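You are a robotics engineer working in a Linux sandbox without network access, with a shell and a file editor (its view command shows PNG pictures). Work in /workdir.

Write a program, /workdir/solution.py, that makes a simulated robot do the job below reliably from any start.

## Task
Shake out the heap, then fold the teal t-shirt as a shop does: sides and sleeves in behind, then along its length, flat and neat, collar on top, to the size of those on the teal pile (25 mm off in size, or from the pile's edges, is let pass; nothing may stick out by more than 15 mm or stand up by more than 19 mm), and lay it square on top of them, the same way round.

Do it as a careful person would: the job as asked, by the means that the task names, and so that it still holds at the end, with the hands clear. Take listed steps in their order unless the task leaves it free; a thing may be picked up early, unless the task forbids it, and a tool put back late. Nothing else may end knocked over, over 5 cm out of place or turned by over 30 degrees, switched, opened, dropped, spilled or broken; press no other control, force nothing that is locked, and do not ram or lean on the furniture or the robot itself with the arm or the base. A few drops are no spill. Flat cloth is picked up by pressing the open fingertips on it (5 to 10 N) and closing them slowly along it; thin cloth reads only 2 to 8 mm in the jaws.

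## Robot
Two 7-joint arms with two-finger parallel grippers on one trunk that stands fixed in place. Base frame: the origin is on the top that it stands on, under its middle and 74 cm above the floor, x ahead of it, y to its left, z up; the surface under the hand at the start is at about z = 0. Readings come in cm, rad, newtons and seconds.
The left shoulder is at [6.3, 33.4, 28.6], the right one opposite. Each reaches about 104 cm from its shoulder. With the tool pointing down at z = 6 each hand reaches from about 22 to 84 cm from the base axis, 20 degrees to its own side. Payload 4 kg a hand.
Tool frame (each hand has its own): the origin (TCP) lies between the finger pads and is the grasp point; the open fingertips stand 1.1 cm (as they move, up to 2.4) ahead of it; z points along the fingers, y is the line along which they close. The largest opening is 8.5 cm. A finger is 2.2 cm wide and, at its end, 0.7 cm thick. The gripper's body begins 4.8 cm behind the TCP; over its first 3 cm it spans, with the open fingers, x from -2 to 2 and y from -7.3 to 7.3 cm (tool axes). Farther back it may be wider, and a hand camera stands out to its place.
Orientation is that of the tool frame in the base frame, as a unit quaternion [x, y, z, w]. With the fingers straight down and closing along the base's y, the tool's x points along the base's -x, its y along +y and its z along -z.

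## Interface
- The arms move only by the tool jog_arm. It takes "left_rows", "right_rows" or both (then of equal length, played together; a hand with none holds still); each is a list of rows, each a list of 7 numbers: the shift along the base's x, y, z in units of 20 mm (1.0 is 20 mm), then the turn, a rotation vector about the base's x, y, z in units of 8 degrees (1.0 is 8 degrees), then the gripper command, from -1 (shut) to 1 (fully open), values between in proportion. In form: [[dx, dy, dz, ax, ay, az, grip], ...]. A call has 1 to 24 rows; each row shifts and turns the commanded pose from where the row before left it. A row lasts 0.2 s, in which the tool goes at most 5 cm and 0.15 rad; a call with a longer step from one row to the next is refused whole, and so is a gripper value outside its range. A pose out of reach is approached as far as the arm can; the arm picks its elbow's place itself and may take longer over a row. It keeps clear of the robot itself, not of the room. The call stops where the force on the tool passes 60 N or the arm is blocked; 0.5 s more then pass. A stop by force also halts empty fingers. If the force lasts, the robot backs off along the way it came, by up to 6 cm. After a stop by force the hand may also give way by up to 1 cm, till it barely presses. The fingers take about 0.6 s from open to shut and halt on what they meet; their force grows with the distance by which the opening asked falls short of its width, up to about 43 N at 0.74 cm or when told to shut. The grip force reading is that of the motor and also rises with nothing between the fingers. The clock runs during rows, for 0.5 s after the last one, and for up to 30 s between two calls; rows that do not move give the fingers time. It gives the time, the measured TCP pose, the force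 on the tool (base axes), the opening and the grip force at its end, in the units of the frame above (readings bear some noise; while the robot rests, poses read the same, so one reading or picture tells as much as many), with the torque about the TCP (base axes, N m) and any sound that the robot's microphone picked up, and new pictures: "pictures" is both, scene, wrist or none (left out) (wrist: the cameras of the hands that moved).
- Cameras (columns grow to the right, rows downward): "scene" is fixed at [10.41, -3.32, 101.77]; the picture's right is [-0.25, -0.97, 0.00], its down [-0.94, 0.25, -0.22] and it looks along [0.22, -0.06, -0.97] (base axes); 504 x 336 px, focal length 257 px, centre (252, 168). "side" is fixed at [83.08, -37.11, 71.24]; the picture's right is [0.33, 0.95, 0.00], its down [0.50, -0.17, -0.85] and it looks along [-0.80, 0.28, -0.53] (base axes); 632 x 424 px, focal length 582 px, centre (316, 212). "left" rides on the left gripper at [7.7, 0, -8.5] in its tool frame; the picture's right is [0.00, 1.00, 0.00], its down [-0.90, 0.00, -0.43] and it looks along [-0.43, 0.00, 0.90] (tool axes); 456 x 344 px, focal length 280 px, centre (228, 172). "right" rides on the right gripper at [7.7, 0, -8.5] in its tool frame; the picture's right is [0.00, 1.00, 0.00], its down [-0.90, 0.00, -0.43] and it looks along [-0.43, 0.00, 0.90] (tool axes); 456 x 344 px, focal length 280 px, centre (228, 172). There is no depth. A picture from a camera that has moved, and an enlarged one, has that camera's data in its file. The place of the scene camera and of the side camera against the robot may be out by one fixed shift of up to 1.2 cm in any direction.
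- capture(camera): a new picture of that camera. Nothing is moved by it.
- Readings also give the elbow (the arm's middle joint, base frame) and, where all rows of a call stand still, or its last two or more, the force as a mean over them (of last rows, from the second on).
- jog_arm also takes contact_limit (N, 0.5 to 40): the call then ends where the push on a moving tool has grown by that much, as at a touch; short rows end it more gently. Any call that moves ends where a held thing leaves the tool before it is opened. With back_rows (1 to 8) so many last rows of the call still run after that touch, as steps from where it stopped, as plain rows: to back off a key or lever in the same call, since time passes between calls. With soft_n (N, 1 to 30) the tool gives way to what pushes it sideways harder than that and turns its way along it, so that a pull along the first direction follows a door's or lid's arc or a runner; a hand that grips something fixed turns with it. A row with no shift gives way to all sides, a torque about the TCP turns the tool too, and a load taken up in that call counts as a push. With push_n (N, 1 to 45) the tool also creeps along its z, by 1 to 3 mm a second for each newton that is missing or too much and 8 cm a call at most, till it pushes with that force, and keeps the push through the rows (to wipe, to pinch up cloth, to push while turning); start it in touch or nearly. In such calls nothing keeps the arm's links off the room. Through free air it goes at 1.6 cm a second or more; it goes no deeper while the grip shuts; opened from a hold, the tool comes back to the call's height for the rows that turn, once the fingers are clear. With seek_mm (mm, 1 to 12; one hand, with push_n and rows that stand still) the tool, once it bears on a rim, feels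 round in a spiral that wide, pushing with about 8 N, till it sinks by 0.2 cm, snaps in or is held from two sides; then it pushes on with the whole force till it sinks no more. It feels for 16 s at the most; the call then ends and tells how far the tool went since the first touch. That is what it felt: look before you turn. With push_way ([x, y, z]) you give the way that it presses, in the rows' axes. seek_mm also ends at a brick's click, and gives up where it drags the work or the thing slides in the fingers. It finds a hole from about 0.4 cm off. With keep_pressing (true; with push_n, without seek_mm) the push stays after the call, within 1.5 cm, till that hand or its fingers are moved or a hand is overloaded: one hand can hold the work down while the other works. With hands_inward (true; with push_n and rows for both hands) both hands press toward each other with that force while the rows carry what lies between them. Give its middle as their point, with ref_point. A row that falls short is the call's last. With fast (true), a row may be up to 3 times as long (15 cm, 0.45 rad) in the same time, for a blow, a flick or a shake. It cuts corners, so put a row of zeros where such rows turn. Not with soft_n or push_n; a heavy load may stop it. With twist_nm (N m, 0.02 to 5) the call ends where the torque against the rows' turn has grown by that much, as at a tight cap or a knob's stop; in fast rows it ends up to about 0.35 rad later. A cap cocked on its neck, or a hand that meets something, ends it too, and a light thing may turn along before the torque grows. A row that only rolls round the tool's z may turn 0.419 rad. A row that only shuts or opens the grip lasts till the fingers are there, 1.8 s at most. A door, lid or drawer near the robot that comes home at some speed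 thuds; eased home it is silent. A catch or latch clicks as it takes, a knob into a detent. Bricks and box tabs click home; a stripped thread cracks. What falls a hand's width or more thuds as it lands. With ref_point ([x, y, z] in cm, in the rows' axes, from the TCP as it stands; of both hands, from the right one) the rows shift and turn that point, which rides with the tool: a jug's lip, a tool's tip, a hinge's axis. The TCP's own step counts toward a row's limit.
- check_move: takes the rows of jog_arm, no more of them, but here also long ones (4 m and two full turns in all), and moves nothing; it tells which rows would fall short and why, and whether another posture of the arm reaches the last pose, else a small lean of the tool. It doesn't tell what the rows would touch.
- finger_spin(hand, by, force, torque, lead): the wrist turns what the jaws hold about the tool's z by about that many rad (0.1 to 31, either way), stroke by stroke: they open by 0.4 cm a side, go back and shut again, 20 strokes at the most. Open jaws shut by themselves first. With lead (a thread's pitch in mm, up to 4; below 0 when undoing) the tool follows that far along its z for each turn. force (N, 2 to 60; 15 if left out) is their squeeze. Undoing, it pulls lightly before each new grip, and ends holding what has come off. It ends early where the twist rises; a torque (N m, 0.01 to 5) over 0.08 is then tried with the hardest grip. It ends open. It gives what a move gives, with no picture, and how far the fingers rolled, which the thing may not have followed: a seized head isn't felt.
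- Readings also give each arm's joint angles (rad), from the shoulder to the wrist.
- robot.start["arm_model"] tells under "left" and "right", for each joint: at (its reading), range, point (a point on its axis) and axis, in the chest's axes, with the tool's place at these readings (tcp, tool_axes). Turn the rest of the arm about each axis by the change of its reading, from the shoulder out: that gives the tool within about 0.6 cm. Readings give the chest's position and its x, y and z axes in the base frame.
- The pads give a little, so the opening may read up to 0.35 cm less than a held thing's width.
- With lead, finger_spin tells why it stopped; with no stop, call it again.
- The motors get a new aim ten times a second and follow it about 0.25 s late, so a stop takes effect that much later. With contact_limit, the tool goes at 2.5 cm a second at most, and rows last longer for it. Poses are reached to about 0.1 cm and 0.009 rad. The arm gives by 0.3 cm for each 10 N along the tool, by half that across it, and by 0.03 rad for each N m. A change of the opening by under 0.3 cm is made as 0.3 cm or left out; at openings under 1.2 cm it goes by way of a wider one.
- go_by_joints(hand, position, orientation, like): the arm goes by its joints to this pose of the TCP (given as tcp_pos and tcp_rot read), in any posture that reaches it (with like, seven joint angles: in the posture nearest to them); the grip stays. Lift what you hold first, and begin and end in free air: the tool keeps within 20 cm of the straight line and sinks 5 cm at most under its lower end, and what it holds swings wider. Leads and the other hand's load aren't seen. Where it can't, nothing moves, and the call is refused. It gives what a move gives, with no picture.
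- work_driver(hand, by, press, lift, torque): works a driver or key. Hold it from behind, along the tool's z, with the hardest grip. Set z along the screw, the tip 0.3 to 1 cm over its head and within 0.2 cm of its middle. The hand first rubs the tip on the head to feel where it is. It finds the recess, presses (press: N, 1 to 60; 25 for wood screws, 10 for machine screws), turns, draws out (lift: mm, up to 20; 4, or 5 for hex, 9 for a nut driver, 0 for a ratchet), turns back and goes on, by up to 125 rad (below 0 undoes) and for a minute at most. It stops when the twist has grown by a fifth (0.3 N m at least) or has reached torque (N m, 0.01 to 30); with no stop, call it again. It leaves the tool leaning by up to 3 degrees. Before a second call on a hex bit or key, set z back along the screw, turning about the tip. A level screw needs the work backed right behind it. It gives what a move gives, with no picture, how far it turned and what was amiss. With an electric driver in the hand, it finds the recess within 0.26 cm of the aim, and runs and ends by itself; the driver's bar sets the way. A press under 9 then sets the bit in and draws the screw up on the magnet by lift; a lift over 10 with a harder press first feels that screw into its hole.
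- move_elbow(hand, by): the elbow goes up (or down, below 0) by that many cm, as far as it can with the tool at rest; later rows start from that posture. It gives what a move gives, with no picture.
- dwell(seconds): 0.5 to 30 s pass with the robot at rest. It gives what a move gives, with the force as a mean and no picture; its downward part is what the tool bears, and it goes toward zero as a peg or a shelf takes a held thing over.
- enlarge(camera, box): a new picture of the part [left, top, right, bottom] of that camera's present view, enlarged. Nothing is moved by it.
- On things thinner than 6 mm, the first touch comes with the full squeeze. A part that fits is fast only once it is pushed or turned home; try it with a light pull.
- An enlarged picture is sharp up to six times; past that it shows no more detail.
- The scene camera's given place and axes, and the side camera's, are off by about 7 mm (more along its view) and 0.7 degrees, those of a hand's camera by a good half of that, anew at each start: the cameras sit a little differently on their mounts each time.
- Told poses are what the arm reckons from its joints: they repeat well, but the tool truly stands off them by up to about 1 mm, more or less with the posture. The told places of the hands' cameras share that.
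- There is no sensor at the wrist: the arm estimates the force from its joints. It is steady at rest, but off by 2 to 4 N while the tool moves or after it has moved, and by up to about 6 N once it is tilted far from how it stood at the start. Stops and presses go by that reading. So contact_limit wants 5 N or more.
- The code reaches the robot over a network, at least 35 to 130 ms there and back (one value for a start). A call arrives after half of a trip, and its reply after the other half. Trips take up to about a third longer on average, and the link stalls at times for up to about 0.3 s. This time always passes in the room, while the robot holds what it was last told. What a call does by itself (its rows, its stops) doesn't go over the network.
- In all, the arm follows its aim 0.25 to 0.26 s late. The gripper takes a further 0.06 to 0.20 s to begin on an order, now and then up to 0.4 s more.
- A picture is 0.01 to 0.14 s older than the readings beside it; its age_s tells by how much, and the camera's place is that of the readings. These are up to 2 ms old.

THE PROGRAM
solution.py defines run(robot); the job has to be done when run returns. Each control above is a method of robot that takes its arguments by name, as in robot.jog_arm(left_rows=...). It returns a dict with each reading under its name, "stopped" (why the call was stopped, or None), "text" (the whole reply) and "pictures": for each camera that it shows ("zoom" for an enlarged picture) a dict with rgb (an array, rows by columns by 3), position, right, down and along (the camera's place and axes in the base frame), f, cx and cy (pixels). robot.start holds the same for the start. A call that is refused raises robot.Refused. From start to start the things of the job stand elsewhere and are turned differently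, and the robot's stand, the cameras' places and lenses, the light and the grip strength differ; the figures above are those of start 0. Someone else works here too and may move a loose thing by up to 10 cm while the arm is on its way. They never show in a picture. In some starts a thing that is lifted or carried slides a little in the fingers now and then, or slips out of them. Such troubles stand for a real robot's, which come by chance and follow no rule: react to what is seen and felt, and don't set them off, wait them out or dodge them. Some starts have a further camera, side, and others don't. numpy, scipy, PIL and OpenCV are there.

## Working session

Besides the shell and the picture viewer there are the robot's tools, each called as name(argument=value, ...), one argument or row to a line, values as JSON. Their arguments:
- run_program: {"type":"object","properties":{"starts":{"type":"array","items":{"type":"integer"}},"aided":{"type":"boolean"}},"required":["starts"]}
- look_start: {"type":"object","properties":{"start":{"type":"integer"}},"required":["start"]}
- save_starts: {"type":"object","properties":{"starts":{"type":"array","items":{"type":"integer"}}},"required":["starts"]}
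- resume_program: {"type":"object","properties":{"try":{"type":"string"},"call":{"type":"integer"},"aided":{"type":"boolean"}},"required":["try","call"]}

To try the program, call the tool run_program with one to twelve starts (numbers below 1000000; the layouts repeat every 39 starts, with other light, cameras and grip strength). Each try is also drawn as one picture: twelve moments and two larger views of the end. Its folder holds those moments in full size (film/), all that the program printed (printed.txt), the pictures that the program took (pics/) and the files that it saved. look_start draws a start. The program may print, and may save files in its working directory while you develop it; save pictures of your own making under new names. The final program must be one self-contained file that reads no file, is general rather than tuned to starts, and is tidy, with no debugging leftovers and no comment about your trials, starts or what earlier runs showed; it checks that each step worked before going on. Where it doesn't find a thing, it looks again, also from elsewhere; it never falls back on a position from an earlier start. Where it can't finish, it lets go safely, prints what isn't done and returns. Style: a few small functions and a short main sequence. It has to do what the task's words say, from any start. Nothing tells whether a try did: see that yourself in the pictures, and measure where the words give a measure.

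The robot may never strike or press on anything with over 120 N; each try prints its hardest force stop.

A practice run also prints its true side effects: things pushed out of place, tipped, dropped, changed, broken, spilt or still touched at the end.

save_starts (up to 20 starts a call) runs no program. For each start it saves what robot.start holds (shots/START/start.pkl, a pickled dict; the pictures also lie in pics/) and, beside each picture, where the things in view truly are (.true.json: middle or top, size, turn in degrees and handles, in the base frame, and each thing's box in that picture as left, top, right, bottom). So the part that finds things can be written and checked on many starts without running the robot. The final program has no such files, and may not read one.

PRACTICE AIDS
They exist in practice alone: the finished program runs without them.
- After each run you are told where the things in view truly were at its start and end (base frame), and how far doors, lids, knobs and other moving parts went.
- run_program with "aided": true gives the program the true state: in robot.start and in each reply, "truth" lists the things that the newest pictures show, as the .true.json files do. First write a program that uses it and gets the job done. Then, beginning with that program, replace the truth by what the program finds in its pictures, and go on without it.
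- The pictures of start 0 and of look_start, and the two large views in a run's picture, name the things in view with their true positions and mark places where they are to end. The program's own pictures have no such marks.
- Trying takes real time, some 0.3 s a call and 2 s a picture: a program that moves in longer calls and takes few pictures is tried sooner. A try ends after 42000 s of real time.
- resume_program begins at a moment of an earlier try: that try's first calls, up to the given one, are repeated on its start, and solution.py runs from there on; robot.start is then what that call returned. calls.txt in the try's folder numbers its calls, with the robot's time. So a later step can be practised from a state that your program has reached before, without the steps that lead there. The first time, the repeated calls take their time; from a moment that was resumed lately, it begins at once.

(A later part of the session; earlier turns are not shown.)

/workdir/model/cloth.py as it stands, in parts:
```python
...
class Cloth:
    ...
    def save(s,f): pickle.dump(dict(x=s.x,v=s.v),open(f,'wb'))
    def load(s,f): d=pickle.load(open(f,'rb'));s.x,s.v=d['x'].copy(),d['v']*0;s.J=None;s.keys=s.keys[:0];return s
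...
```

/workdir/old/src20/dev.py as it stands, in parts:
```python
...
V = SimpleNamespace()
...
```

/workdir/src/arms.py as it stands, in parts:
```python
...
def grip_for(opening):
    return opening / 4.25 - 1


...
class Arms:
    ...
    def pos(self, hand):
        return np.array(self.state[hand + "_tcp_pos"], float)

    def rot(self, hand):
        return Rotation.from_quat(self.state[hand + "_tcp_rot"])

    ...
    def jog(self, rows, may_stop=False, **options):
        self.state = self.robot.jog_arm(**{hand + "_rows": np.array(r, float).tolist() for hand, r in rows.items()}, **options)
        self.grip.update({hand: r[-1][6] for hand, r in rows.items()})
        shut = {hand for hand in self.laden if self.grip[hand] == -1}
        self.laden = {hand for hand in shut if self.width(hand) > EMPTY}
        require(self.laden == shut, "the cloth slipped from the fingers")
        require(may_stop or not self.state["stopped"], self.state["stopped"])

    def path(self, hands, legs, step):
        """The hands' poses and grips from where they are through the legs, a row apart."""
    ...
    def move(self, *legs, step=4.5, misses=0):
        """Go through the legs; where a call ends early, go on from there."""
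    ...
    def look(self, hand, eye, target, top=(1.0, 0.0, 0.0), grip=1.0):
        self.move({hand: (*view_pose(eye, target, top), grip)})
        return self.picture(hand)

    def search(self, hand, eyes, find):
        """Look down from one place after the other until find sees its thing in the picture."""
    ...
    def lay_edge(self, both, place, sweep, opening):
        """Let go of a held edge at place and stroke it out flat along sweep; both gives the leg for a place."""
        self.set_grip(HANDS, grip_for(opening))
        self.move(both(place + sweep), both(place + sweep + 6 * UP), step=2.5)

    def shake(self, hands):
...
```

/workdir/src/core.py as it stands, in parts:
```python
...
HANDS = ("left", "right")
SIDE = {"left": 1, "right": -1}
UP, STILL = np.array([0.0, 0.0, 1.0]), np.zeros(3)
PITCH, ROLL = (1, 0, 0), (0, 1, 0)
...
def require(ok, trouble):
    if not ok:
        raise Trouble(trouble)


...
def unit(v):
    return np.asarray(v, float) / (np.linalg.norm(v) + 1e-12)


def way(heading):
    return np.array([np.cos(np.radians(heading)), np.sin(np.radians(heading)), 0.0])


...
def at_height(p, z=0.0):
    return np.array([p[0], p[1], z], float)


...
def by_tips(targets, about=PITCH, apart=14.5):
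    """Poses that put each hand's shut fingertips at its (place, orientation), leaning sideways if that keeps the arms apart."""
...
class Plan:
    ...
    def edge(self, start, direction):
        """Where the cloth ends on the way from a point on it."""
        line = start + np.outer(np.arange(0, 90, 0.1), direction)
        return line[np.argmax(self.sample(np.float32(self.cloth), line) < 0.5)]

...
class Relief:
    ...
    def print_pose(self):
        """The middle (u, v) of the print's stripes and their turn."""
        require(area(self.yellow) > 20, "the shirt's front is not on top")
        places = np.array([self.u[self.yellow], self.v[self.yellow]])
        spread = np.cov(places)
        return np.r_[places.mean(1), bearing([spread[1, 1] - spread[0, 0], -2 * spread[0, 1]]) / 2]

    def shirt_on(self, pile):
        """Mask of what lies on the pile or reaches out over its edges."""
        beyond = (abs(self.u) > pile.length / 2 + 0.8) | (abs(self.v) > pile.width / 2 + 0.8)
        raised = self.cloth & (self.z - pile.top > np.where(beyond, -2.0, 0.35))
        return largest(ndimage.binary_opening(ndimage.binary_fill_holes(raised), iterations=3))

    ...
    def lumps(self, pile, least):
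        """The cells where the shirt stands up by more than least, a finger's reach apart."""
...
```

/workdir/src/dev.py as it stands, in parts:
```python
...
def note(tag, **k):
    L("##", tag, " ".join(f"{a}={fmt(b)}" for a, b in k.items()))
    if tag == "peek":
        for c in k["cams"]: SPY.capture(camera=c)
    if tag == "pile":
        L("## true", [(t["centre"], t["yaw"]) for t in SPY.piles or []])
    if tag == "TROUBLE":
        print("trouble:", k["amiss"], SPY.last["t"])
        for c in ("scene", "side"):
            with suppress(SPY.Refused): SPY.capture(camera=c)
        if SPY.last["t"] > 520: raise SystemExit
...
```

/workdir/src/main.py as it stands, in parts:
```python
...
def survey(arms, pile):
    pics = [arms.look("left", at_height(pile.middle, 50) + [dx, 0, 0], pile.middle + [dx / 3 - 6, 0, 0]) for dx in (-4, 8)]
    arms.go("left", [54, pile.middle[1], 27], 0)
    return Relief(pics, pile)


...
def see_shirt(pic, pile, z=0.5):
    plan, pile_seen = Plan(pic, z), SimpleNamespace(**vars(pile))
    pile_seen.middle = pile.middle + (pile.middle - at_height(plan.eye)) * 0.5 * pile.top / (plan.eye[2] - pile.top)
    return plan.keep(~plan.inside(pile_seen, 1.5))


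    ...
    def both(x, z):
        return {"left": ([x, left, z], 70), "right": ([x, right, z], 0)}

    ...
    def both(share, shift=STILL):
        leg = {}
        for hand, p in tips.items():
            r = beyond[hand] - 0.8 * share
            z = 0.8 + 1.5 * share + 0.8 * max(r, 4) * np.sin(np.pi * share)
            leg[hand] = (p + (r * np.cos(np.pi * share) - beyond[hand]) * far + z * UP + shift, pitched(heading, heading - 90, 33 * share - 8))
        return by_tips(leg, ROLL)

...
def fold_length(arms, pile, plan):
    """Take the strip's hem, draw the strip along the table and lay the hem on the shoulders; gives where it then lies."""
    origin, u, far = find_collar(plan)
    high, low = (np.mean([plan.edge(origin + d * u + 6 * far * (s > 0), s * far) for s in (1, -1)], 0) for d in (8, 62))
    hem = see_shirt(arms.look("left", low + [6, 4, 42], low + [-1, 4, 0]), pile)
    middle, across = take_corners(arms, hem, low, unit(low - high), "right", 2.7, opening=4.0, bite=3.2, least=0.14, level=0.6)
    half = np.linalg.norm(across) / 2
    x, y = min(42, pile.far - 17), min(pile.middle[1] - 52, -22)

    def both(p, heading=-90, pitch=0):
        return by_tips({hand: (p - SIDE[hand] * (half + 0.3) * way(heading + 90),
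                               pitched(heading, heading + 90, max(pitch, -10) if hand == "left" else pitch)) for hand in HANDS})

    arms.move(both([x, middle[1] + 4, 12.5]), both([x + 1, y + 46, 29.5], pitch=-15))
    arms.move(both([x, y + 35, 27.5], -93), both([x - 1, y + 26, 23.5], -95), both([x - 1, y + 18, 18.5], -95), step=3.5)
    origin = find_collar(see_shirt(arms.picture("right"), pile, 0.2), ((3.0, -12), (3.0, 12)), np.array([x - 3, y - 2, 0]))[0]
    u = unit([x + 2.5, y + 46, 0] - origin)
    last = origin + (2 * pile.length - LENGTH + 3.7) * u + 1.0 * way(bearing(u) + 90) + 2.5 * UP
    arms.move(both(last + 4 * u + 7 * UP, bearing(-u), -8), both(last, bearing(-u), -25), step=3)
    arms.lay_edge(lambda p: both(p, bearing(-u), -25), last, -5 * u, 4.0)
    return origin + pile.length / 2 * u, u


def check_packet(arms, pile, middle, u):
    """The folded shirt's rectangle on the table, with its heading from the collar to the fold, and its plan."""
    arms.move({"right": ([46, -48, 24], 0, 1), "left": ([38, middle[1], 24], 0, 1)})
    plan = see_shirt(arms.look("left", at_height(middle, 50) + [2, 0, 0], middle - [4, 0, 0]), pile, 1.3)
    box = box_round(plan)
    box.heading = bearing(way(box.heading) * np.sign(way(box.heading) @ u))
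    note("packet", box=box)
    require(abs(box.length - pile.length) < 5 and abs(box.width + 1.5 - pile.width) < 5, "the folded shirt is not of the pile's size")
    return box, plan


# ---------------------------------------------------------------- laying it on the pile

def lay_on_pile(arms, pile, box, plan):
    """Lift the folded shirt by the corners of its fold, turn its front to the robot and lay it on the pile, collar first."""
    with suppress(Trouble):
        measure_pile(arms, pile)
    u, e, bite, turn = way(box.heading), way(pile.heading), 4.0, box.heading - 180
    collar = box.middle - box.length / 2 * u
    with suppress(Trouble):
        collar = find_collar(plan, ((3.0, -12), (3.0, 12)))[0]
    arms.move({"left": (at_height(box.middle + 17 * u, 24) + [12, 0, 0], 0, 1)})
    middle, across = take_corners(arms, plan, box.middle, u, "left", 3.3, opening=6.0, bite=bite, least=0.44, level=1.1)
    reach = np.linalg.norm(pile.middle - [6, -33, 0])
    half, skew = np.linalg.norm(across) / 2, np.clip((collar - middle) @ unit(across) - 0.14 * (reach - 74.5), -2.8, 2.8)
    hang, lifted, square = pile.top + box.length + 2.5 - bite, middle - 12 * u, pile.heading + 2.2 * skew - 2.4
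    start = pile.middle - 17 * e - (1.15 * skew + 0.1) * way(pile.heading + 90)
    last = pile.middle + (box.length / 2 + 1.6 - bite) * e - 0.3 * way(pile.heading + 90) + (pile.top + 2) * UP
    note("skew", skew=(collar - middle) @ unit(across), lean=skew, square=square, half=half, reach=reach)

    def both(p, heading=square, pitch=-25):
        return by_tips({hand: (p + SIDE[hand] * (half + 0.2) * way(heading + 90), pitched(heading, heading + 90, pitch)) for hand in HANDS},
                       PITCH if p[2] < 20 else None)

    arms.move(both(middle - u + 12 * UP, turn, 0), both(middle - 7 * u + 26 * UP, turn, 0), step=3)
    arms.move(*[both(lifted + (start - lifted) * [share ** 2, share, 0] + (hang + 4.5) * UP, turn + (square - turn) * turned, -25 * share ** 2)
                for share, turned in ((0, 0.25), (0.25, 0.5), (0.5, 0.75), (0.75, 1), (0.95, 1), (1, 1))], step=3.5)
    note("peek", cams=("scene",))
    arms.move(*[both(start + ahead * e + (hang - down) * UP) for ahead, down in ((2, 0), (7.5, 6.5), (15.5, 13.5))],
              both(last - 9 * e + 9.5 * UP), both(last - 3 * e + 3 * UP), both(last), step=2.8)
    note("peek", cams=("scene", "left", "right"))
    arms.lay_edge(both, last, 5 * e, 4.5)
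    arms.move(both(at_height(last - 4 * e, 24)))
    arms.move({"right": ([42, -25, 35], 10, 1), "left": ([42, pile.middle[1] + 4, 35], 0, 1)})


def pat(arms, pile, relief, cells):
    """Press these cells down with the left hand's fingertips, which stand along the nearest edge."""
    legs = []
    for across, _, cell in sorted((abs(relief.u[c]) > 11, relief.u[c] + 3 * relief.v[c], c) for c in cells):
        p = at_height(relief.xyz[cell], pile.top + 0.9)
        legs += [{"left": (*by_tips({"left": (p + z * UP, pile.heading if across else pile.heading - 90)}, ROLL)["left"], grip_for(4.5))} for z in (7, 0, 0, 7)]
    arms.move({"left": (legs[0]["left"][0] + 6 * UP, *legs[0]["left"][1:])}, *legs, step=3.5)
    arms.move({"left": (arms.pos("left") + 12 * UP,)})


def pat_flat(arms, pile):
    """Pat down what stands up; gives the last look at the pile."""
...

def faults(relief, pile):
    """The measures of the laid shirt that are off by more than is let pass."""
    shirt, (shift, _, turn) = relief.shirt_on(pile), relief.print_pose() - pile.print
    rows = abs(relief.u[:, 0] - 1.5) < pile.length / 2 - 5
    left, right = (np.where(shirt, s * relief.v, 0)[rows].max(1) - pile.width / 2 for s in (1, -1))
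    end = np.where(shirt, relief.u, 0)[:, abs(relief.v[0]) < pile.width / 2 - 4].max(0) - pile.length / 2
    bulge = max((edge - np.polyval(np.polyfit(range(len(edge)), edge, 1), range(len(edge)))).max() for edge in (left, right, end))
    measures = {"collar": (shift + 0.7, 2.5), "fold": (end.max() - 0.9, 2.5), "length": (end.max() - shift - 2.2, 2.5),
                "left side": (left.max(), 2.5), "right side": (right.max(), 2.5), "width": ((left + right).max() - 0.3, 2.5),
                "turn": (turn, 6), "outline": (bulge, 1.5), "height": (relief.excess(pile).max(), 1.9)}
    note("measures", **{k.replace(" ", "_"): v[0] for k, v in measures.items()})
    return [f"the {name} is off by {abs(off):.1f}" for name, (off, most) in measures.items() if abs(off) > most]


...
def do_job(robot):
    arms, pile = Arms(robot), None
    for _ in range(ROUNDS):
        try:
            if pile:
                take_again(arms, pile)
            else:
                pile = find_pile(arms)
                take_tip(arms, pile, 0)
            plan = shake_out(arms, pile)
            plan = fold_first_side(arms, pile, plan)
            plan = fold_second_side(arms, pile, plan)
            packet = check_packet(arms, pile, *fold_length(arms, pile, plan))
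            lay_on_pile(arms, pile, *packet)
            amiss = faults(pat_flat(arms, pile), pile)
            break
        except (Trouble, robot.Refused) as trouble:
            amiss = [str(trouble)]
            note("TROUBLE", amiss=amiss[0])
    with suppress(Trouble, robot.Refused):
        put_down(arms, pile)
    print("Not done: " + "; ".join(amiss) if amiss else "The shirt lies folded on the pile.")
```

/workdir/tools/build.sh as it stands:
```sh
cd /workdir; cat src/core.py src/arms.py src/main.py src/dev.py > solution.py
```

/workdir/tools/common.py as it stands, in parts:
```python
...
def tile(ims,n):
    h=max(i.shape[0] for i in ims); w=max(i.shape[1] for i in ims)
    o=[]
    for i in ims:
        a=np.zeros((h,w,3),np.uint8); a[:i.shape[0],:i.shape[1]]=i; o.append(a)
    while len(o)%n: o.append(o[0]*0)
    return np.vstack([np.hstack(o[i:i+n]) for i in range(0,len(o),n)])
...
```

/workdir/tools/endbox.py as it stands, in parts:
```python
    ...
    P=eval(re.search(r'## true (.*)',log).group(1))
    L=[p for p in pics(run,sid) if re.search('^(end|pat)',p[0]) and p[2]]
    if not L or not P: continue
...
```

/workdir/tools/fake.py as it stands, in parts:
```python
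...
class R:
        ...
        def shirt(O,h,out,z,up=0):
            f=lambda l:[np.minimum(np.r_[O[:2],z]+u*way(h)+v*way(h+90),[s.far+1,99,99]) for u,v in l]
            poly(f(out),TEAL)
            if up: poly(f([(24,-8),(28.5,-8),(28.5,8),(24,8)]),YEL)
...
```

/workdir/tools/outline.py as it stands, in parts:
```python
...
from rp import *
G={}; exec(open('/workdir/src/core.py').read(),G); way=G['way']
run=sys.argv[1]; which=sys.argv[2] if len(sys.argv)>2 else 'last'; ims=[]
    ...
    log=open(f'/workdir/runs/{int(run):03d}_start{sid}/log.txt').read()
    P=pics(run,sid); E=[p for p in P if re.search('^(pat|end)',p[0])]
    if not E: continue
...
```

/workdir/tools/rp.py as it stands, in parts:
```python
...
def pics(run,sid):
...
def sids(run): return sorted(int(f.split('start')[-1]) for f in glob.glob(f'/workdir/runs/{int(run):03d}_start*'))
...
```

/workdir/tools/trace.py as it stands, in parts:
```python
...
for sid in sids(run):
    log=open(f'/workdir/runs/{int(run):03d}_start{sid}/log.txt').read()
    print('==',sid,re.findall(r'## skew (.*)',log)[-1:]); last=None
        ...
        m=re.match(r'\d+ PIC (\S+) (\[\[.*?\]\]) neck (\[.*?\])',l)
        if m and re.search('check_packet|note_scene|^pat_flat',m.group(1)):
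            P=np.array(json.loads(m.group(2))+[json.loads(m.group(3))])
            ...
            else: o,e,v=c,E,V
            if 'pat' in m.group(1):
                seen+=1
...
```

View /workdir/view/a.png

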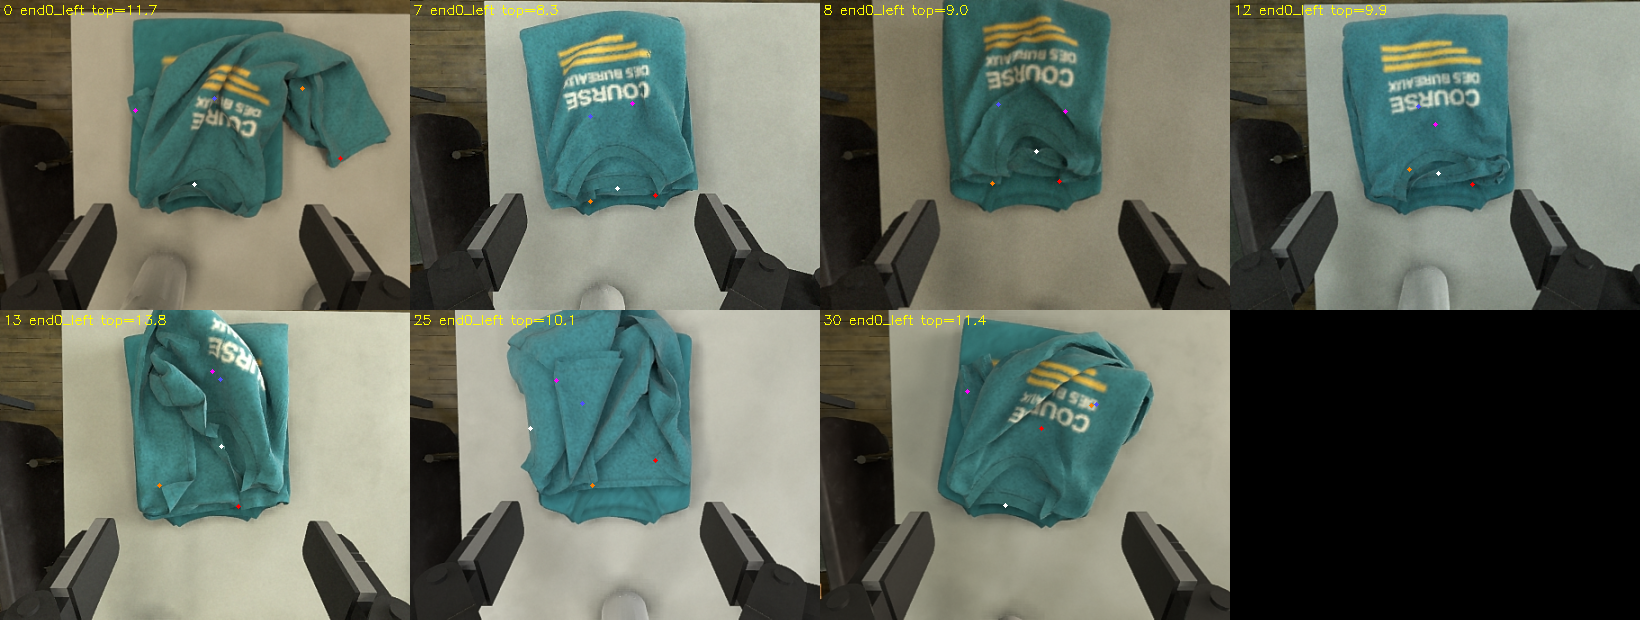

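```bash
cd /workdir; sed -n '/^def look_at_packet/,/^def turn_onto_pile/p' old/src16/main.py; for s in 0 19 12 7; do grep -h "PIC.*\(packet\|slide\|slid\)\|slide_beside" runs/016_start$s/log.txt | cut -c1-250; echo; done
```

```text
def look_at_packet(arms, pile, middle, heading):
    """The folded shirt's rectangle on the table; its heading, near the given one, runs from the collar to the fold."""
    plan = see_shirt(arms.look("left", at_height(middle, 50) + [2, 0, 0], middle - [4, 0, 0]), pile, 1.3)
    box = box_round(plan)
    if way(box.heading) @ way(heading) < 0:
        box.heading = bearing(-way(box.heading))
    note("packet", box=box)
    box.plan = plan
    return box


def slide_beside_pile(arms, pile, box):
    """Press on the folded shirt with both hands and slide it round to lie beside the pile, the same way round."""
    goal = pile.middle - (pile.width / 2 + box.width / 2 + V.gap) * way(pile.heading + 90)
    for _ in range(3):
        turn = pile.heading - box.heading
        note("slide", off=goal - box.middle, turn=turn)
        if abs(turn) < 4 and np.linalg.norm(goal - box.middle) < 1.8:
            break

        def both(share, z):
            middle, heading = box.middle + share * (goal - box.middle), box.heading + share * turn
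            middle[1] -= min(4, abs(turn) / 15) * np.sin(np.pi * share)
            return {hand: (at_height(middle + along * way(heading) + SIDE[hand] * V.press_half * way(heading + 90), z), heading - 90, 1)
                    for hand, along in (("left", 9.5), ("right", -3.5))}

        arms.move({"left": both(0, 16)["left"]}, both(0, 12))
        arms.move(both(0, 2.4), step=2.5)
        arms.move(both(0, 2.4), both(0, 2.4), *[both(share, 2.4) for share in np.linspace(0.125, 1, 8)], step=V.press_step, push_n=V.press, push_way=[0, 0, -1])
        arms.move(both(1, 12), {"right": ([44, goal[1] - 44, 24], -30), "left": ([44, goal[1] + 6, 24], 0)})
        box = look_at_packet(arms, pile, goal, pile.heading)
        if not (33 < box.length < 42 and 25 < box.width < 33):
            raise Trouble("the folded shirt has lost its shape")
    return box


def turn_onto_pile(arms, pile, box):
112 PIC fold_length-look_at_packet_left [[29.9, -24.5, 2.9], [45.8, -26.4, 1.9], [45.9, -20.0, 1.2], [46.3, -14.4, 1.1]] neck [36.6, -28.4, 0.2] open 0.29 top 3.7 box [[48.4, -28.8, 0.5], [55.1, 3.7, 2.2], [26.8, 6.7, 2.0], [22.3, -23.5, 1.5]]
113 slide_beside_pile/move t=273.5 real=3506 | [29.1, -0.95, 11.92] F[-0.2, -0.5, 0.9] w8.52/0.1 | [47.75, -17.34, 12.15] F[1.0, -0.5, -1.7] w8.48/0.1 
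114 slide_beside_pile/move t=274.9 real=3524 | [29.09, -0.96, 2.38] F[-0.2, -0.1, 1.9] w8.52/0.2 | [47.58, -17.19, 2.41] F[1.3, 1.1, 2.6] w8.52/0.5 
115 slide_beside_pile/move t=279.2 real=3667 | [46.24, 2.34, 1.94] F[-3.1, 0.5, 7.1] w8.64/2.8 | [33.47, -18.64, 2.14] F[2.1, -3.0, 6.0] w8.52/2.4 
116 slide_beside_pile/move t=280.2 real=3690 | [46.18, 2.56, 11.01] F[0.0, 0.2, 1.6] w8.52/0.1 | [33.05, -18.6, 11.08] F[0.3, 0.8, -0.3] w8.48/0.1 STOP stopped in row 3 (left hand): the held thing left the tool; the commanded pose is now the measured

120 PIC fold_length-look_at_packet_left [[35.8, 9.8, 6.7], [48.7, 1.6, 6.2], [34.3, -10.4, 3.2], [42.9, -10.9, 1.2]] neck [35.3, -23.0, 0.2] open 0.29 top 7.1 box [[42.4, -26.5, 0.2], [53.6, 9.1, 1.3], [29.5, 14.4, 2.2], [22.6, -20.8, 1.3]]
121 slide_beside_pile/move t=342.2 real=4875 | [30.05, 6.29, 11.94] F[0.1, 0.5, 2.2] w8.51/0.0 | [49.71, -8.87, 12.13] F[1.2, -0.2, 1.8] w8.47/0.1 
122 slide_beside_pile/move t=344.4 real=4900 | [30.12, 6.37, 2.63] F[0.3, 1.6, 6.7] w8.57/0.4 | [49.78, -8.4, 2.48] F[0.6, -0.3, 2.4] w8.47/0.1 
123 slide_beside_pile/move t=348.6 real=4972 | [52.91, 19.15, 2.47] F[-2.1, -0.9, 3.0] w8.51/0.2 | [40.84, -2.46, 1.62] F[0.9, -1.2, 2.6] w8.51/1.1 
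124 slide_beside_pile/move t=352.8 real=4996 | [43.96, 14.28, 23.88] F[2.4, 0.9, -0.8] w8.51/0.1 | [43.99, -35.76, 23.78] F[0.0, 0.8, 1.7] w8.47/0.0 
125 slide_beside_pile/look_at_packet/look/move t=354.2 real=4997 | [41.23, 8.17, 39.58] F[-1.3, -0.5, 0.1] w8.51/0.1 | [43.99, -35.76, 23.78] F[-0.1, 0.9, 1.5] w8.47/0.0 
126 PIC slide_beside_pile-look_at_packet_left [[58.9, 15.8, 6.0], [51.3, -0.3, 6.3], [36.0, 11.1, 3.2], [37.6, 2.4, 1.1]] neck [23.8, 6.9, 0.2] open 0.3 top 6.7 box [[25.8, -4.3, 1.2], [60.3, -2.5, 1.2], [60.4, 21.1, 1.3], [22.7, 19.7, 1.3]]
127 slide_beside_pile/move t=359.1 real=5001 | [51.95, 20.01, 11.98] F[0.8, 1.6, 0.9] w8.51/0.0 | [38.33, -0.61, 12.0] F[-0.1, -1.5, 1.7] w8.47/0.1 
128 slide_beside_pile/move t=360.7 real=5011 | [51.92, 19.89, 2.58] F[-0.7, 0.6, 3.6] w8.51/0.7 | [38.33, -0.74, 2.39] F[0.7, 0.3, 0.6] w8.47/0.0 
129 slide_beside_pile/move t=363.3 real=5056 | [52.77, 19.09, 2.37] F[-2.0, 1.3, 1.9] w8.51/0.2 | [40.81, -2.45, 1.76] F[-1.6, 1.2, 1.5] w8.51/0.6 
130 slide_beside_pile/move t=366.7 real=5082 | [44.06, 14.25, 23.86] F[-0.7, 0.7, 1.0] w8.51/0.2 | [43.97, -35.76, 24.02] F[-0.3, 0.5, 1.1] w8.47/0.0 
131 slide_beside_pile/look_at_packet/look/move t=368.3 real=5083 | [41.24, 8.29, 39.49] F[-1.8, -0.1, 0.0] w8.51/0.0 | [44.01, -35.7, 23.95] F[-0.4, 0.7, 1.2] w8.47/0.0 
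132 PIC slide_beside_pile-look_at_packet_left [[61.5, 16.5, 5.1], [52.1, -0.5, 6.3], [36.5, 9.5, 3.3], [38.6, 1.7, 0.8]] neck [24.9, 5.7, 0.2] open 0.3 top 6.6 box [[23.6, -2.2, 0.2], [61.0, -2.6, 1.2], [62.0, 20.4, 1.8], [23.3, 18.6, 1.3]]
133 slide_beside_pile/move t=374.1 real=5088 | [53.42, 19.56, 12.02] F[-0.9, 1.9, -1.3] w8.51/0.0 | [39.43, -0.9, 12.06] F[0.3, 0.5, 1.4] w8.47/0.1 
134 slide_beside_pile/move t=375.5 real=5095 | [53.41, 19.57, 2.52] F[-0.4, 0.9, 4.3] w8.51/0.4 | [39.49, -0.84, 2.36] F[0.2, -0.8, 1.7] w8.47/0.0 
135 slide_beside_pile/move t=378.1 real=5141 | [52.86, 19.22, 2.44] F[3.0, 1.5, 4.6] w8.57/0.5 | [40.78, -2.37, 1.91] F[-0.8, -0.2, 1.5] w8.47/0.0 
136 slide_beside_pile/move t=382.2 real=5165 | [43.89, 14.18, 23.94] F[-0.2, 0.9, 1.4] w8.51/0.1 | [43.98, -35.68, 23.88] F[1.0, 0.3, 0.9] w8.47/0.1 
137 slide_beside_pile/look_at_packet/look/move t=383.7 real=5167 | [41.3, 8.24, 39.5] F[-1.1, 1.2, 0.6] w8.51/0.1 | [43.98, -35.68, 23.88] F[0.8, 0.3, 1.0] w8.47/0.0 
138 PIC slide_beside_pile-look_at_packet_left [[61.7, 16.7, 4.7], [52.1, -0.6, 6.3], [36.5, 9.3, 3.3], [38.6, 1.5, 0.7]] neck [24.9, 5.6, 0.2] open 0.3 top 6.6 box [[27.3, -5.7, 1.1], [61.0, -2.6, 1.2], [61.7, 20.6, 1.7], [23.4, 18.5, 1.3]]

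108 PIC fold_length-look_at_packet_left [[33.1, -18.6, 1.4], [47.8, -18.9, 1.4], [35.9, -8.3, 2.2], [45.6, -8.7, 1.3]] neck [38.6, -22.1, 0.2] open 0.29 top 4.0 box [[50.6, -22.7, 0.9], [55.5, 10.8, 1.7], [27.0, 12.0, 2.2], [25.4, -19.9, 0.9]]
109 slide_beside_pile/move t=280.2 real=3556 | [30.96, 5.25, 12.06] F[-1.0, 1.5, 2.5] w8.52/0.0 | [51.13, -9.14, 12.03] F[1.0, 0.8, -0.2] w8.52/0.0 
110 slide_beside_pile/move t=282.3 real=3589 | [30.99, 5.37, 2.41] F[-1.6, 3.0, 1.5] w8.52/0.7 | [50.98, -9.1, 2.31] F[1.1, 0.2, 1.5] w8.52/0.3 
111 slide_beside_pile/move t=286.5 real=3726 | [51.49, 9.91, 1.9] F[-4.2, 0.5, 7.5] w8.64/2.6 | [39.76, -11.52, 1.88] F[2.3, -2.7, 9.1] w8.61/2.6 
112 slide_beside_pile/move t=287.6 real=3750 | [51.46, 10.32, 11.02] F[-0.3, 2.0, 0.7] w8.52/0.0 | [39.2, -11.5, 10.96] F[0.0, -0.8, 0.0] w8.52/0.0 STOP stopped in row 3 (left hand): the held thing left the tool; the commanded pose is now the measure

111 PIC fold_length-look_at_packet_left [[32.3, -20.2, 1.9], [43.5, -20.8, 0.9], [36.7, -8.2, 1.8], [42.6, -11.7, 1.1]] neck [36.4, -23.8, 0.2] open 0.3 top 4.5 box [[50.3, -26.2, 1.0], [58.2, 5.8, 1.7], [29.7, 11.6, 0.7], [23.7, -19.0, 0.9]]
112 slide_beside_pile/move t=292.9 real=3526 | [32.57, 4.37, 12.04] F[1.9, -1.3, 1.3] w8.52/0.1 | [49.76, -13.26, 12.16] F[0.9, -0.7, 0.7] w8.52/0.1 
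113 slide_beside_pile/move t=295.1 real=3560 | [32.45, 4.52, 2.46] F[0.4, 0.2, 1.5] w8.52/0.1 | [49.63, -13.24, 2.33] F[-0.5, -1.1, 4.2] w8.52/0.1 
114 slide_beside_pile/move t=299.7 real=3699 | [56.31, 10.44, 1.95] F[-1.4, -1.6, 4.8] w8.57/0.9 | [45.3, -11.79, 2.01] F[2.1, -2.4, 6.8] w8.59/1.7 
115 slide_beside_pile/move t=303.2 real=3727 | [43.88, 5.18, 23.78] F[1.1, -1.0, 0.0] w8.52/0.1 | [43.9, -44.67, 23.79] F[0.4, 0.2, -0.1] w8.52/0.0 
116 slide_beside_pile/look_at_packet/look/move t=305.3 real=3729 | [45.26, -0.7, 39.33] F[1.6, 0.3, 1.3] w8.52/0.0 | [43.91, -44.61, 23.76] F[0.4, 0.2, 0.0] w8.52/0.2 
117 PIC slide_beside_pile-look_at_packet_left [[32.9, 1.9, 1.9], [36.4, -8.8, 1.0], [45.7, 2.0, 1.8], [44.5, -4.7, 1.1]] neck [30.9, -3.4, 0.2] open 0.3 top 4.4 box [[34.1, -17.2, 1.1], [66.4, -13.0, 1.6], [61.9, 15.3, 1.5], [30.9, 10.3, 0.9]]
```

```bash
cd /workdir; cat > tools/edges.py <<'E'
"""edges.py RUN index: shirt_on outline of the index-th survey after the lay, over the picture"""
import sys,re,os; sys.path.insert(0,os.path.dirname(__file__))
from rp import *
from types import SimpleNamespace as NS
G={}; exec(open('/workdir/src/core.py').read(),G); way=G['way']
run=sys.argv[1]; idx=int(sys.argv[2]); ims=[]
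for sid in sids(run):
    log=open(f'/workdir/runs/{int(run):03d}_start{sid}/log.txt').read()
    E=[p for p in pics(run,sid) if re.search('^(pat|tidy)',p[0])]
    if not E: continue
    m=re.findall(r'## pile pile=\{middle=(\[.*?\]) heading=(\S+) length=(\S+) width=(\S+) top=(\S+) hem_y=\S+ print=(\[.*?\])',log)[-1]
    pile=NS(middle=np.array(eval(m[0])),heading=float(m[1]),length=float(m[2]),width=float(m[3]),top=float(m[4]),print=np.array(eval(m[5])))
    k=(2*idx)%len(E); P=[load(p[1]) for p in E[k:k+2]]; rel=G['Relief'](P,pile); shirt=rel.shirt_on(pile)
    im=np.uint8(np.clip(G['lookup'](P[0],P[0]['rgb'],rel.xyz+np.clip(rel.z,3,7)[...,None]*G['UP']),0,255))
    im=np.uint8(np.clip(im*(150/np.percentile(im[shirt][:,1],60)),0,255))
    hm=cv2.applyColorMap(np.uint8(np.clip((rel.z-pile.top+2)*50,0,255)),cv2.COLORMAP_JET)[...,::-1]*rel.cloth[...,None]
    out=[]
    for a in (im,hm):
        a=np.ascontiguousarray(cv2.resize(np.uint8(a)[::-1,::-1],None,fx=2,fy=2)); s=cv2.resize(np.uint8(shirt[::-1,::-1]),None,fx=2,fy=2,interpolation=cv2.INTER_NEAREST)
        cv2.drawContours(a,cv2.findContours(s,cv2.RETR_EXTERNAL,cv2.CHAIN_APPROX_NONE)[0],-1,(255,0,255),1); out.append(a)
    a=np.hstack(out); cv2.putText(a,str(sid),(3,14),0,0.5,(255,0,255),2); ims.append(a)
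    rows=abs(rel.u[:,0]+7)<5.5
    L,R=(np.where(shirt,s*rel.v,0)[rows].max(1) for s in (1,-1)); pp=rel.print_pose()-pile.print
    t=E[k][2]; n=(np.array(t['neck'])-pile.middle)@way(pile.heading+90) if t else 0
    print(sid,'max L %.1f R %.1f -> %.1f | med L %.1f R %.1f -> %.1f | print v %.1f turn %.1f -> %.1f | true neck %.1f'%(L.max(),R.max(),(L.max()-R.max())/2,np.median(L),np.median(R),(np.median(L)-np.median(R))/2,pp[1],pp[2],pp[1]-17*np.radians(pp[2]),n))
save('/workdir/view/a.png',tile(ims,3))
E
python tools/edges.py 22 0
cat > /tmp/r3.py <<'E'
import numpy as np
A=np.load('/tmp/A.npy'); np.set_printoptions(linewidth=150,suppress=True)
# skew px py th shift neck(rel last)
N=[]
for sk,le,p,n in ((-1,-2.3,(46.4,39.9),.9),(-.4,-1.76,(48.7,39.5),-.6),(-1.45,-2.8,(52.2,39.5),1.7),(-.78,-.75,(44.4,30.3),.5),(-1.15,-2.36,(49.5,36.6),-.6),(-1.92,-.42,(41.9,19.5),-.9),(.8,1.27,(49.8,22.3),-2.6),(1.32,2.8,(39,20),-5.7),(.28,1.84,(40.2,19.7),-2.6),(-.37,-1.85,(50.7,39.2),1.4),(-.16,-.43,(48.3,29.9),-1.2),(-1.67,-1.35,(42.2,29.5),1.2)):
    N.append([sk,*p,2.2*le-2.4,0.2-1.15*le,n+0.3])
A=np.vstack([A,N]); r=np.hypot(A[:,1]-6,A[:,2]+33)-74.6
for keep in (np.ones(len(A),bool),A[:,5]<4):
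  B=A[keep]; rr=r[keep]
  for name,X,y in (('skew r shift th',[B[:,0],rr,B[:,4],B[:,3]],B[:,5]),('skew r shift',[B[:,0],rr,B[:,4]],B[:,5]),('skew r th|-shift',[B[:,0],rr,B[:,3]],B[:,5]-B[:,4])):
    X=np.column_stack([np.ones(len(B))]+X); b=np.linalg.lstsq(X,y,rcond=None)[0]; s=np.sqrt(((y-X@b)**2).sum()/(len(B)-len(b))); print(name,b.round(3),(s*np.sqrt(np.diag(np.linalg.inv(X.T@X)))).round(3),s.round(2))
E
python /tmp/r3.py
```

```text
158 max L 15.7 R 13.4 -> 1.2 | med L 14.5 R 12.5 -> 1.0 | print v -1.1 turn -1.4 -> -0.7 | true neck 1.1
159 max L 17.2 R 13.4 -> 1.9 | med L 15.7 R 13.4 -> 1.2 | print v -1.6 turn -1.9 -> -1.1 | true neck 0.3
162 max L 16.9 R 13.7 -> 1.6 | med L 16.3 R 13.4 -> 1.5 | print v -0.6 turn -4.6 -> 0.8 | true neck 1.5
163 max L 14.8 R 16.4 -> -0.8 | med L 14.2 R 15.0 -> -0.4 | print v -2.9 turn -0.0 -> -2.9 | true neck 0.2
164 max L 17.5 R 13.7 -> 1.9 | med L 16.5 R 13.4 -> 1.5 | print v -0.9 turn 0.4 -> -1.0 | true neck -1.5
166 max L 13.3 R 13.7 -> -0.2 | med L 12.7 R 12.8 -> -0.0 | print v -3.7 turn -0.8 -> -3.4 | true neck -0.7
169 max L 13.3 R 17.6 -> -2.1 | med L 12.6 R 16.2 -> -1.8 | print v -3.3 turn 5.4 -> -4.9 | true neck -3.2
177 max L 13.0 R 17.0 -> -2.0 | med L 11.5 R 16.4 -> -2.4 | print v -3.9 turn 6.1 -> -5.7 | true neck -5.1
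178 max L 13.3 R 16.1 -> -1.4 | med L 13.0 R 15.8 -> -1.4 | print v -2.0 turn 0.2 -> -2.1 | true neck -2.5
182 max L 16.0 R 13.7 -> 1.2 | med L 15.4 R 13.4 -> 1.0 | print v -0.1 turn 1.0 -> -0.4 | true neck 1.7
186 max L 15.1 R 15.5 -> -0.2 | med L 14.2 R 15.2 -> -0.5 | print v -0.9 turn 5.4 -> -2.5 | true neck -1.6
193 max L 14.8 R 13.7 -> 0.6 | med L 14.5 R 13.1 -> 0.7 | print v -0.8 turn -0.8 -> -0.6 | true neck 1.5
skew r shift th [-1.503  1.02  -0.155  1.241 -0.277] [0.242 0.251 0.027 0.245 0.097] 1.12
skew r shift [-1.338  0.785 -0.149  1.622] [0.257 0.26  0.03  0.225] 1.23
skew r th|-shift [-1.424  0.976 -0.145 -0.329] [0.228 0.247 0.026 0.081] 1.12
skew r shift th [-1.468  1.084 -0.13   1.268 -0.222] [0.216 0.226 0.026 0.219 0.088] 1.0
skew r shift [-1.335  0.913 -0.121  1.566] [0.225 0.231 0.027 0.198] 1.08
skew r th|-shift [-1.38   1.034 -0.119 -0.28 ] [0.205 0.223 0.024 0.075] 1.01
```

View /workdir/view/a.png

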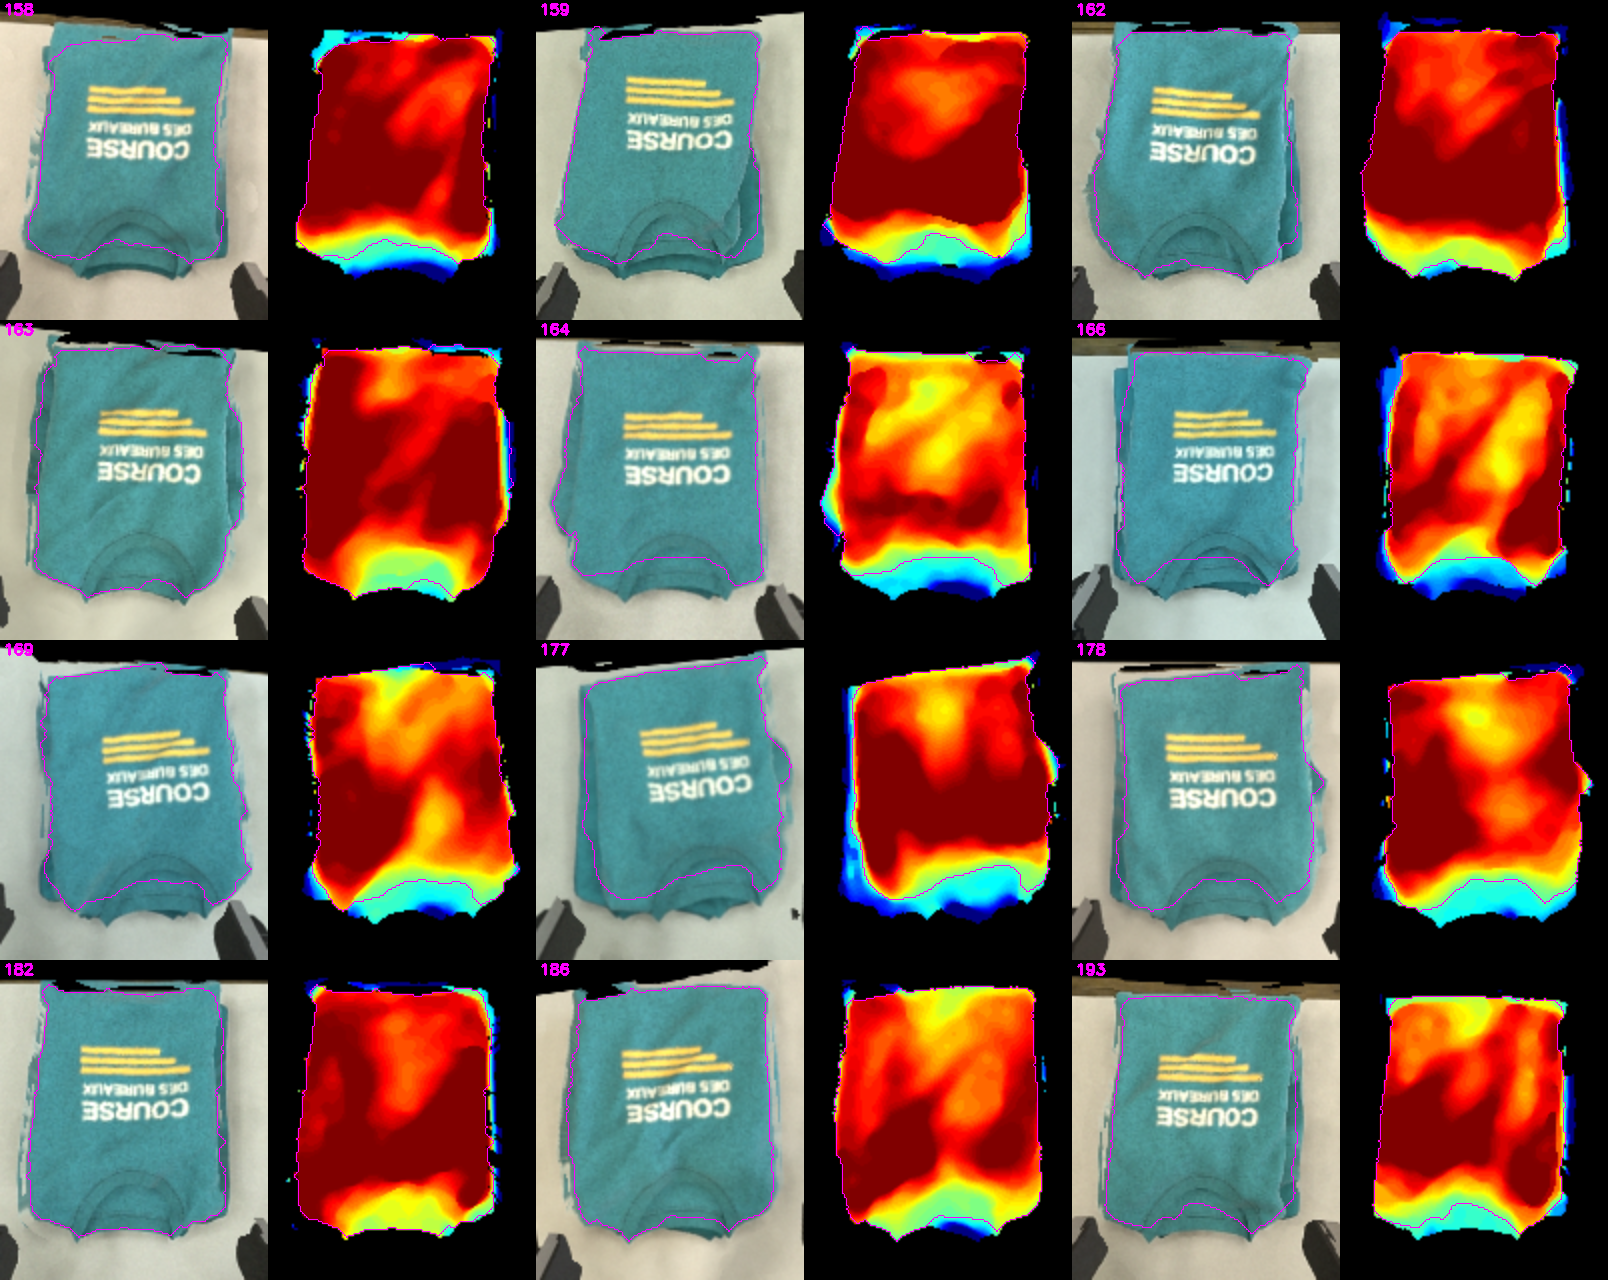

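```bash
cd /workdir; cp -r src old/src22; python - <<'E'
def rep(a,b):
    global s
    assert s.count(a)==1,a
    s=s.replace(a,b)
s=open('src/arms.py').read()
rep('''        require(may_stop or not self.state["stopped"], self.state["stopped"])
''','''        require(may_stop or not self.state["stopped"] or "left the tool" in self.state["stopped"] and not self.laden, self.state["stopped"])
''')
rep('''        self.move(both(place + sweep), both(place + sweep + 6 * UP), step=2.5)
''','''        self.move(both(place), both(place + sweep), both(place + sweep + 6 * UP), step=2.5)

    def pat(self, spots, opening):
        """Set the open fingertips down on one spot after the other; a spot maps hands to (place, camera heading)."""
        def leg(spot, rise):
            poses = by_tips({hand: (p + rise * UP, camera) for hand, (p, camera) in spot.items()}, ROLL)
            return {hand: (*pose, grip_for(opening)) for hand, pose in poses.items()}

        self.move(leg(spots[0], 13))
        self.move(*[leg(spot, rise) for spot in spots for rise in (7, 0, 0, 7)], leg(spots[-1], 18), step=3.5)
''')
open('src/arms.py','w').write(s)

s=open('src/main.py').read()
rep('''    hem = see_shirt(arms.look("left", low + [6, 4, 42], low + [-1, 4, 0]), pile)
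''','''    if "s" in V.press:
        arms.pat([{hand: (plan.edge(origin + (d + SIDE[hand] * -step) * u + 6 * far, far) - V.inset * far - 0.7 * UP, 0) for hand, d in (("left", 62), ("right", 10))}
                  for step in (0, 2.7, 5.4)], 8.0)
        arms.move({"right": ([46, -40, 30], -20)})
    hem = see_shirt(arms.look("left", low + [6, 4, 42], low + [-1, 4, 0]), pile)
''')
rep('''    return box, plan
''','''    return box, plan


def press_creases(arms, box, plan):
    """Press both long sides of the folded shirt, so that the flaps stay in when it hangs."""
    u, far = way(box.heading), way(box.heading - 90)
    arms.pat([{hand: (plan.edge(box.middle + d * u, -SIDE[hand] * far) + SIDE[hand] * V.inset * far - 0.4 * UP, box.heading - 90) for hand in HANDS}
              for d in (-8.3, -5.6, -2.9)], 8.0)
    arms.move({"right": ([46, -48, 24], 0, 1)})
''')
rep('''            lay_on_pile(arms, pile, *packet)
''','''            if "p" in V.press:
                press_creases(arms, *packet)
            lay_on_pile(arms, pile, *packet)
''')
rep("np.clip((collar - middle) @ unit(across) - 0.14 * (reach - 74.5), -2.8, 2.8)","np.clip(0.9 * (collar - middle) @ unit(across) - 0.12 * (reach - 74.5), -2.5, 2.5)")
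rep("(1.15 * skew + 0.1)","(0.45 * skew + 0.1)")
rep('''    note("peek", cams=("scene", "left", "right"))
    arms.lay_edge(both, last, 5 * e, 4.5)
''','''    note("peek", cams=("scene",))
    arms.lay_edge(lambda p: {hand: (q + 2.2 * (0.42 + rot.apply(UP) @ e) * UP, rot) for hand, (q, rot) in both(p).items()}, last, 5 * e, 4.5)
''')
rep('''    note("peek", cams=("scene",))
    arms.move(*[both(start''','''    note("peek", cams=("scene", "left", "right"))
    arms.move(*[both(start''')
a=s.index("def pat(arms, pile, relief, cells):"); b=s.index("def faults(")
s=s[:a]+'''def square_up(arms, pile, shift):
    """Press on the leading shoulder and draw it leftward by shift, which turns the laid shirt about its fold."""
    side, grip = way(pile.heading + 90), grip_for(6.0)
    p = at_height(pile.middle - 6 * way(pile.heading) + (V.lead * np.sign(shift) - shift) * side, pile.top + 0.8)
    arms.move(*[{"left": (*by_tips({"left": (p + rise * UP, pile.heading - 90)}, ROLL)["left"], grip)} for rise in (13, 6, 0)], step=3.5)
    still, draw = [0] * 6 + [grip], [*shift * side / 12, 0, 0, -np.degrees(shift / 24) / 48, grip]
    arms.jog({"left": [still] * 3 + [draw] * 6 + [still]}, may_stop=True, push_n=V.push, push_way=[0, 0, -1])
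    arms.move({"left": (arms.pos("left") + 18 * UP,)})


def pat_lumps(arms, pile, relief, cells):
    """Press these cells down with the left hand's fingertips, which stand along the nearest edge."""
    order = sorted((abs(relief.u[c]) > 11, relief.u[c] + 3 * relief.v[c], c) for c in cells)
    arms.pat([{"left": (at_height(relief.xyz[cell], pile.top + 0.9), pile.heading - (0 if across else 90))} for across, _, cell in order], 4.5)


def tidy(arms, pile):
    """Draw the laid shirt square and pat down what stands up; gives the last look at the pile."""
    relief = survey(arms, pile)
    for aside, least in ((0.7, 0.5), (0.7, 0.55), (1.0, 0.9), (9, 1.3), (9, 1.3)):
        left, right = (np.where(relief.shirt_on(pile), s * relief.v, 0)[abs(relief.u[:, 0] + 7) < 5.5].max() for s in (1, -1))
        note("aside", left=left, right=right, shift=(right - left) / 2)
        if abs(right - left) / 2 > aside:
            square_up(arms, pile, np.clip((right - left) / 2, -3, 3))
            relief = survey(arms, pile)
        cells = relief.lumps(pile, least)
        note("lumps", lumps=[[relief.u[c], relief.v[c], relief.z[c]] for c in cells], faults=faults(relief, pile))
        if cells:
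            pat_lumps(arms, pile, relief, cells)
            relief = survey(arms, pile)
    return relief


'''+s[b:]
rep("faults(pat_flat(arms, pile), pile)","faults(tidy(arms, pile), pile)")
open('src/main.py','w').write(s)

s=open('src/dev.py').read()
rep('''    if tag == "pile":
''','''    if tag == "pile":
        if not hasattr(V, "layout"):
            V.layout = min(PLAN, key=lambda i: np.hypot(*(k["pile"].middle[:2] - PLAN[i][0]))); vars(V).update(PLAN[V.layout][1]); L("## variant", vars(V))
''')
s+='''V = SimpleNamespace(press="p", inset=1.1, push=6, lead=10.5)
PLAN = {0: ((37, 24), dict(press="p")), 2: ((46, 40), dict(press="sp")), 6: ((52, 40), dict(press="s")), 7: ((44, 30), dict(press="p", inset=1.8, push=4)),
        8: ((50, 37), dict(press="sp", push=4)), 9: ((45, 25), dict(press="s", inset=1.8, push=8)), 13: ((50, 22), dict(press="p", push=8)), 16: ((52, 30), dict(press="sp", inset=1.8, lead=8)),
        22: ((40, 20), dict(press="s", lead=8)), 19: ((41, 40), dict(press="p", inset=0.5, lead=8)), 30: ((48, 30), dict(press="sp", inset=0.5)), 25: ((43, 35), dict(press="s", inset=0.5, push=4))}
'''
open('src/dev.py','w').write(s)
E
sed -i "s/\^(pat|end)/^(pat|end|tidy)/; s/'^(end|pat)'/'^(end|pat|tidy)'/" tools/outline.py tools/endbox.py; sed -i "s/\^pat_flat'/^pat_flat|^tidy'/; s/if 'pat' in m.group(1):/if re.search('pat|tidy',m.group(1)):/" tools/trace.py
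sh tools/build.sh; python tools/fake.py 0 2 6 7 8 9 13 16 22 19 30 25 2>&1 | tail -60
```

```text
The shirt lies folded on the pile.
start 0 time 367 lay_on_pile
    ('lay_on_pile', 'q2 left') (-0.37, [20.0, 34.0, 47.0])
Not done: the length is off by 2.6
start 2 time 380 lay_on_pile
    ('fold_second_side/lay_edge', 'table right') (0.67, [21.0, -38.0, 4.0])
Not done: the length is off by 2.6
start 6 time 368 lay_on_pile
    ('fold_second_side/lay_edge', 'table right') (0.67, [23.0, -38.0, 4.0])
Not done: the length is off by 2.6
start 7 time 369 lay_on_pile
Not done: the length is off by 2.6
start 8 time 377 lay_on_pile
Not done: the length is off by 2.6
start 9 time 364 lay_on_pile
Not done: the length is off by 2.7
start 13 time 365 lay_on_pile
Not done: the length is off by 2.6
start 16 time 375 lay_on_pile
The shirt lies folded on the pile.
start 22 time 366 lay_on_pile
Not done: the length is off by 2.6
start 19 time 370 lay_on_pile
Not done: the length is off by 2.6
start 30 time 376 lay_on_pile
Not done: the length is off by 2.7
start 25 time 366 lay_on_pile
```

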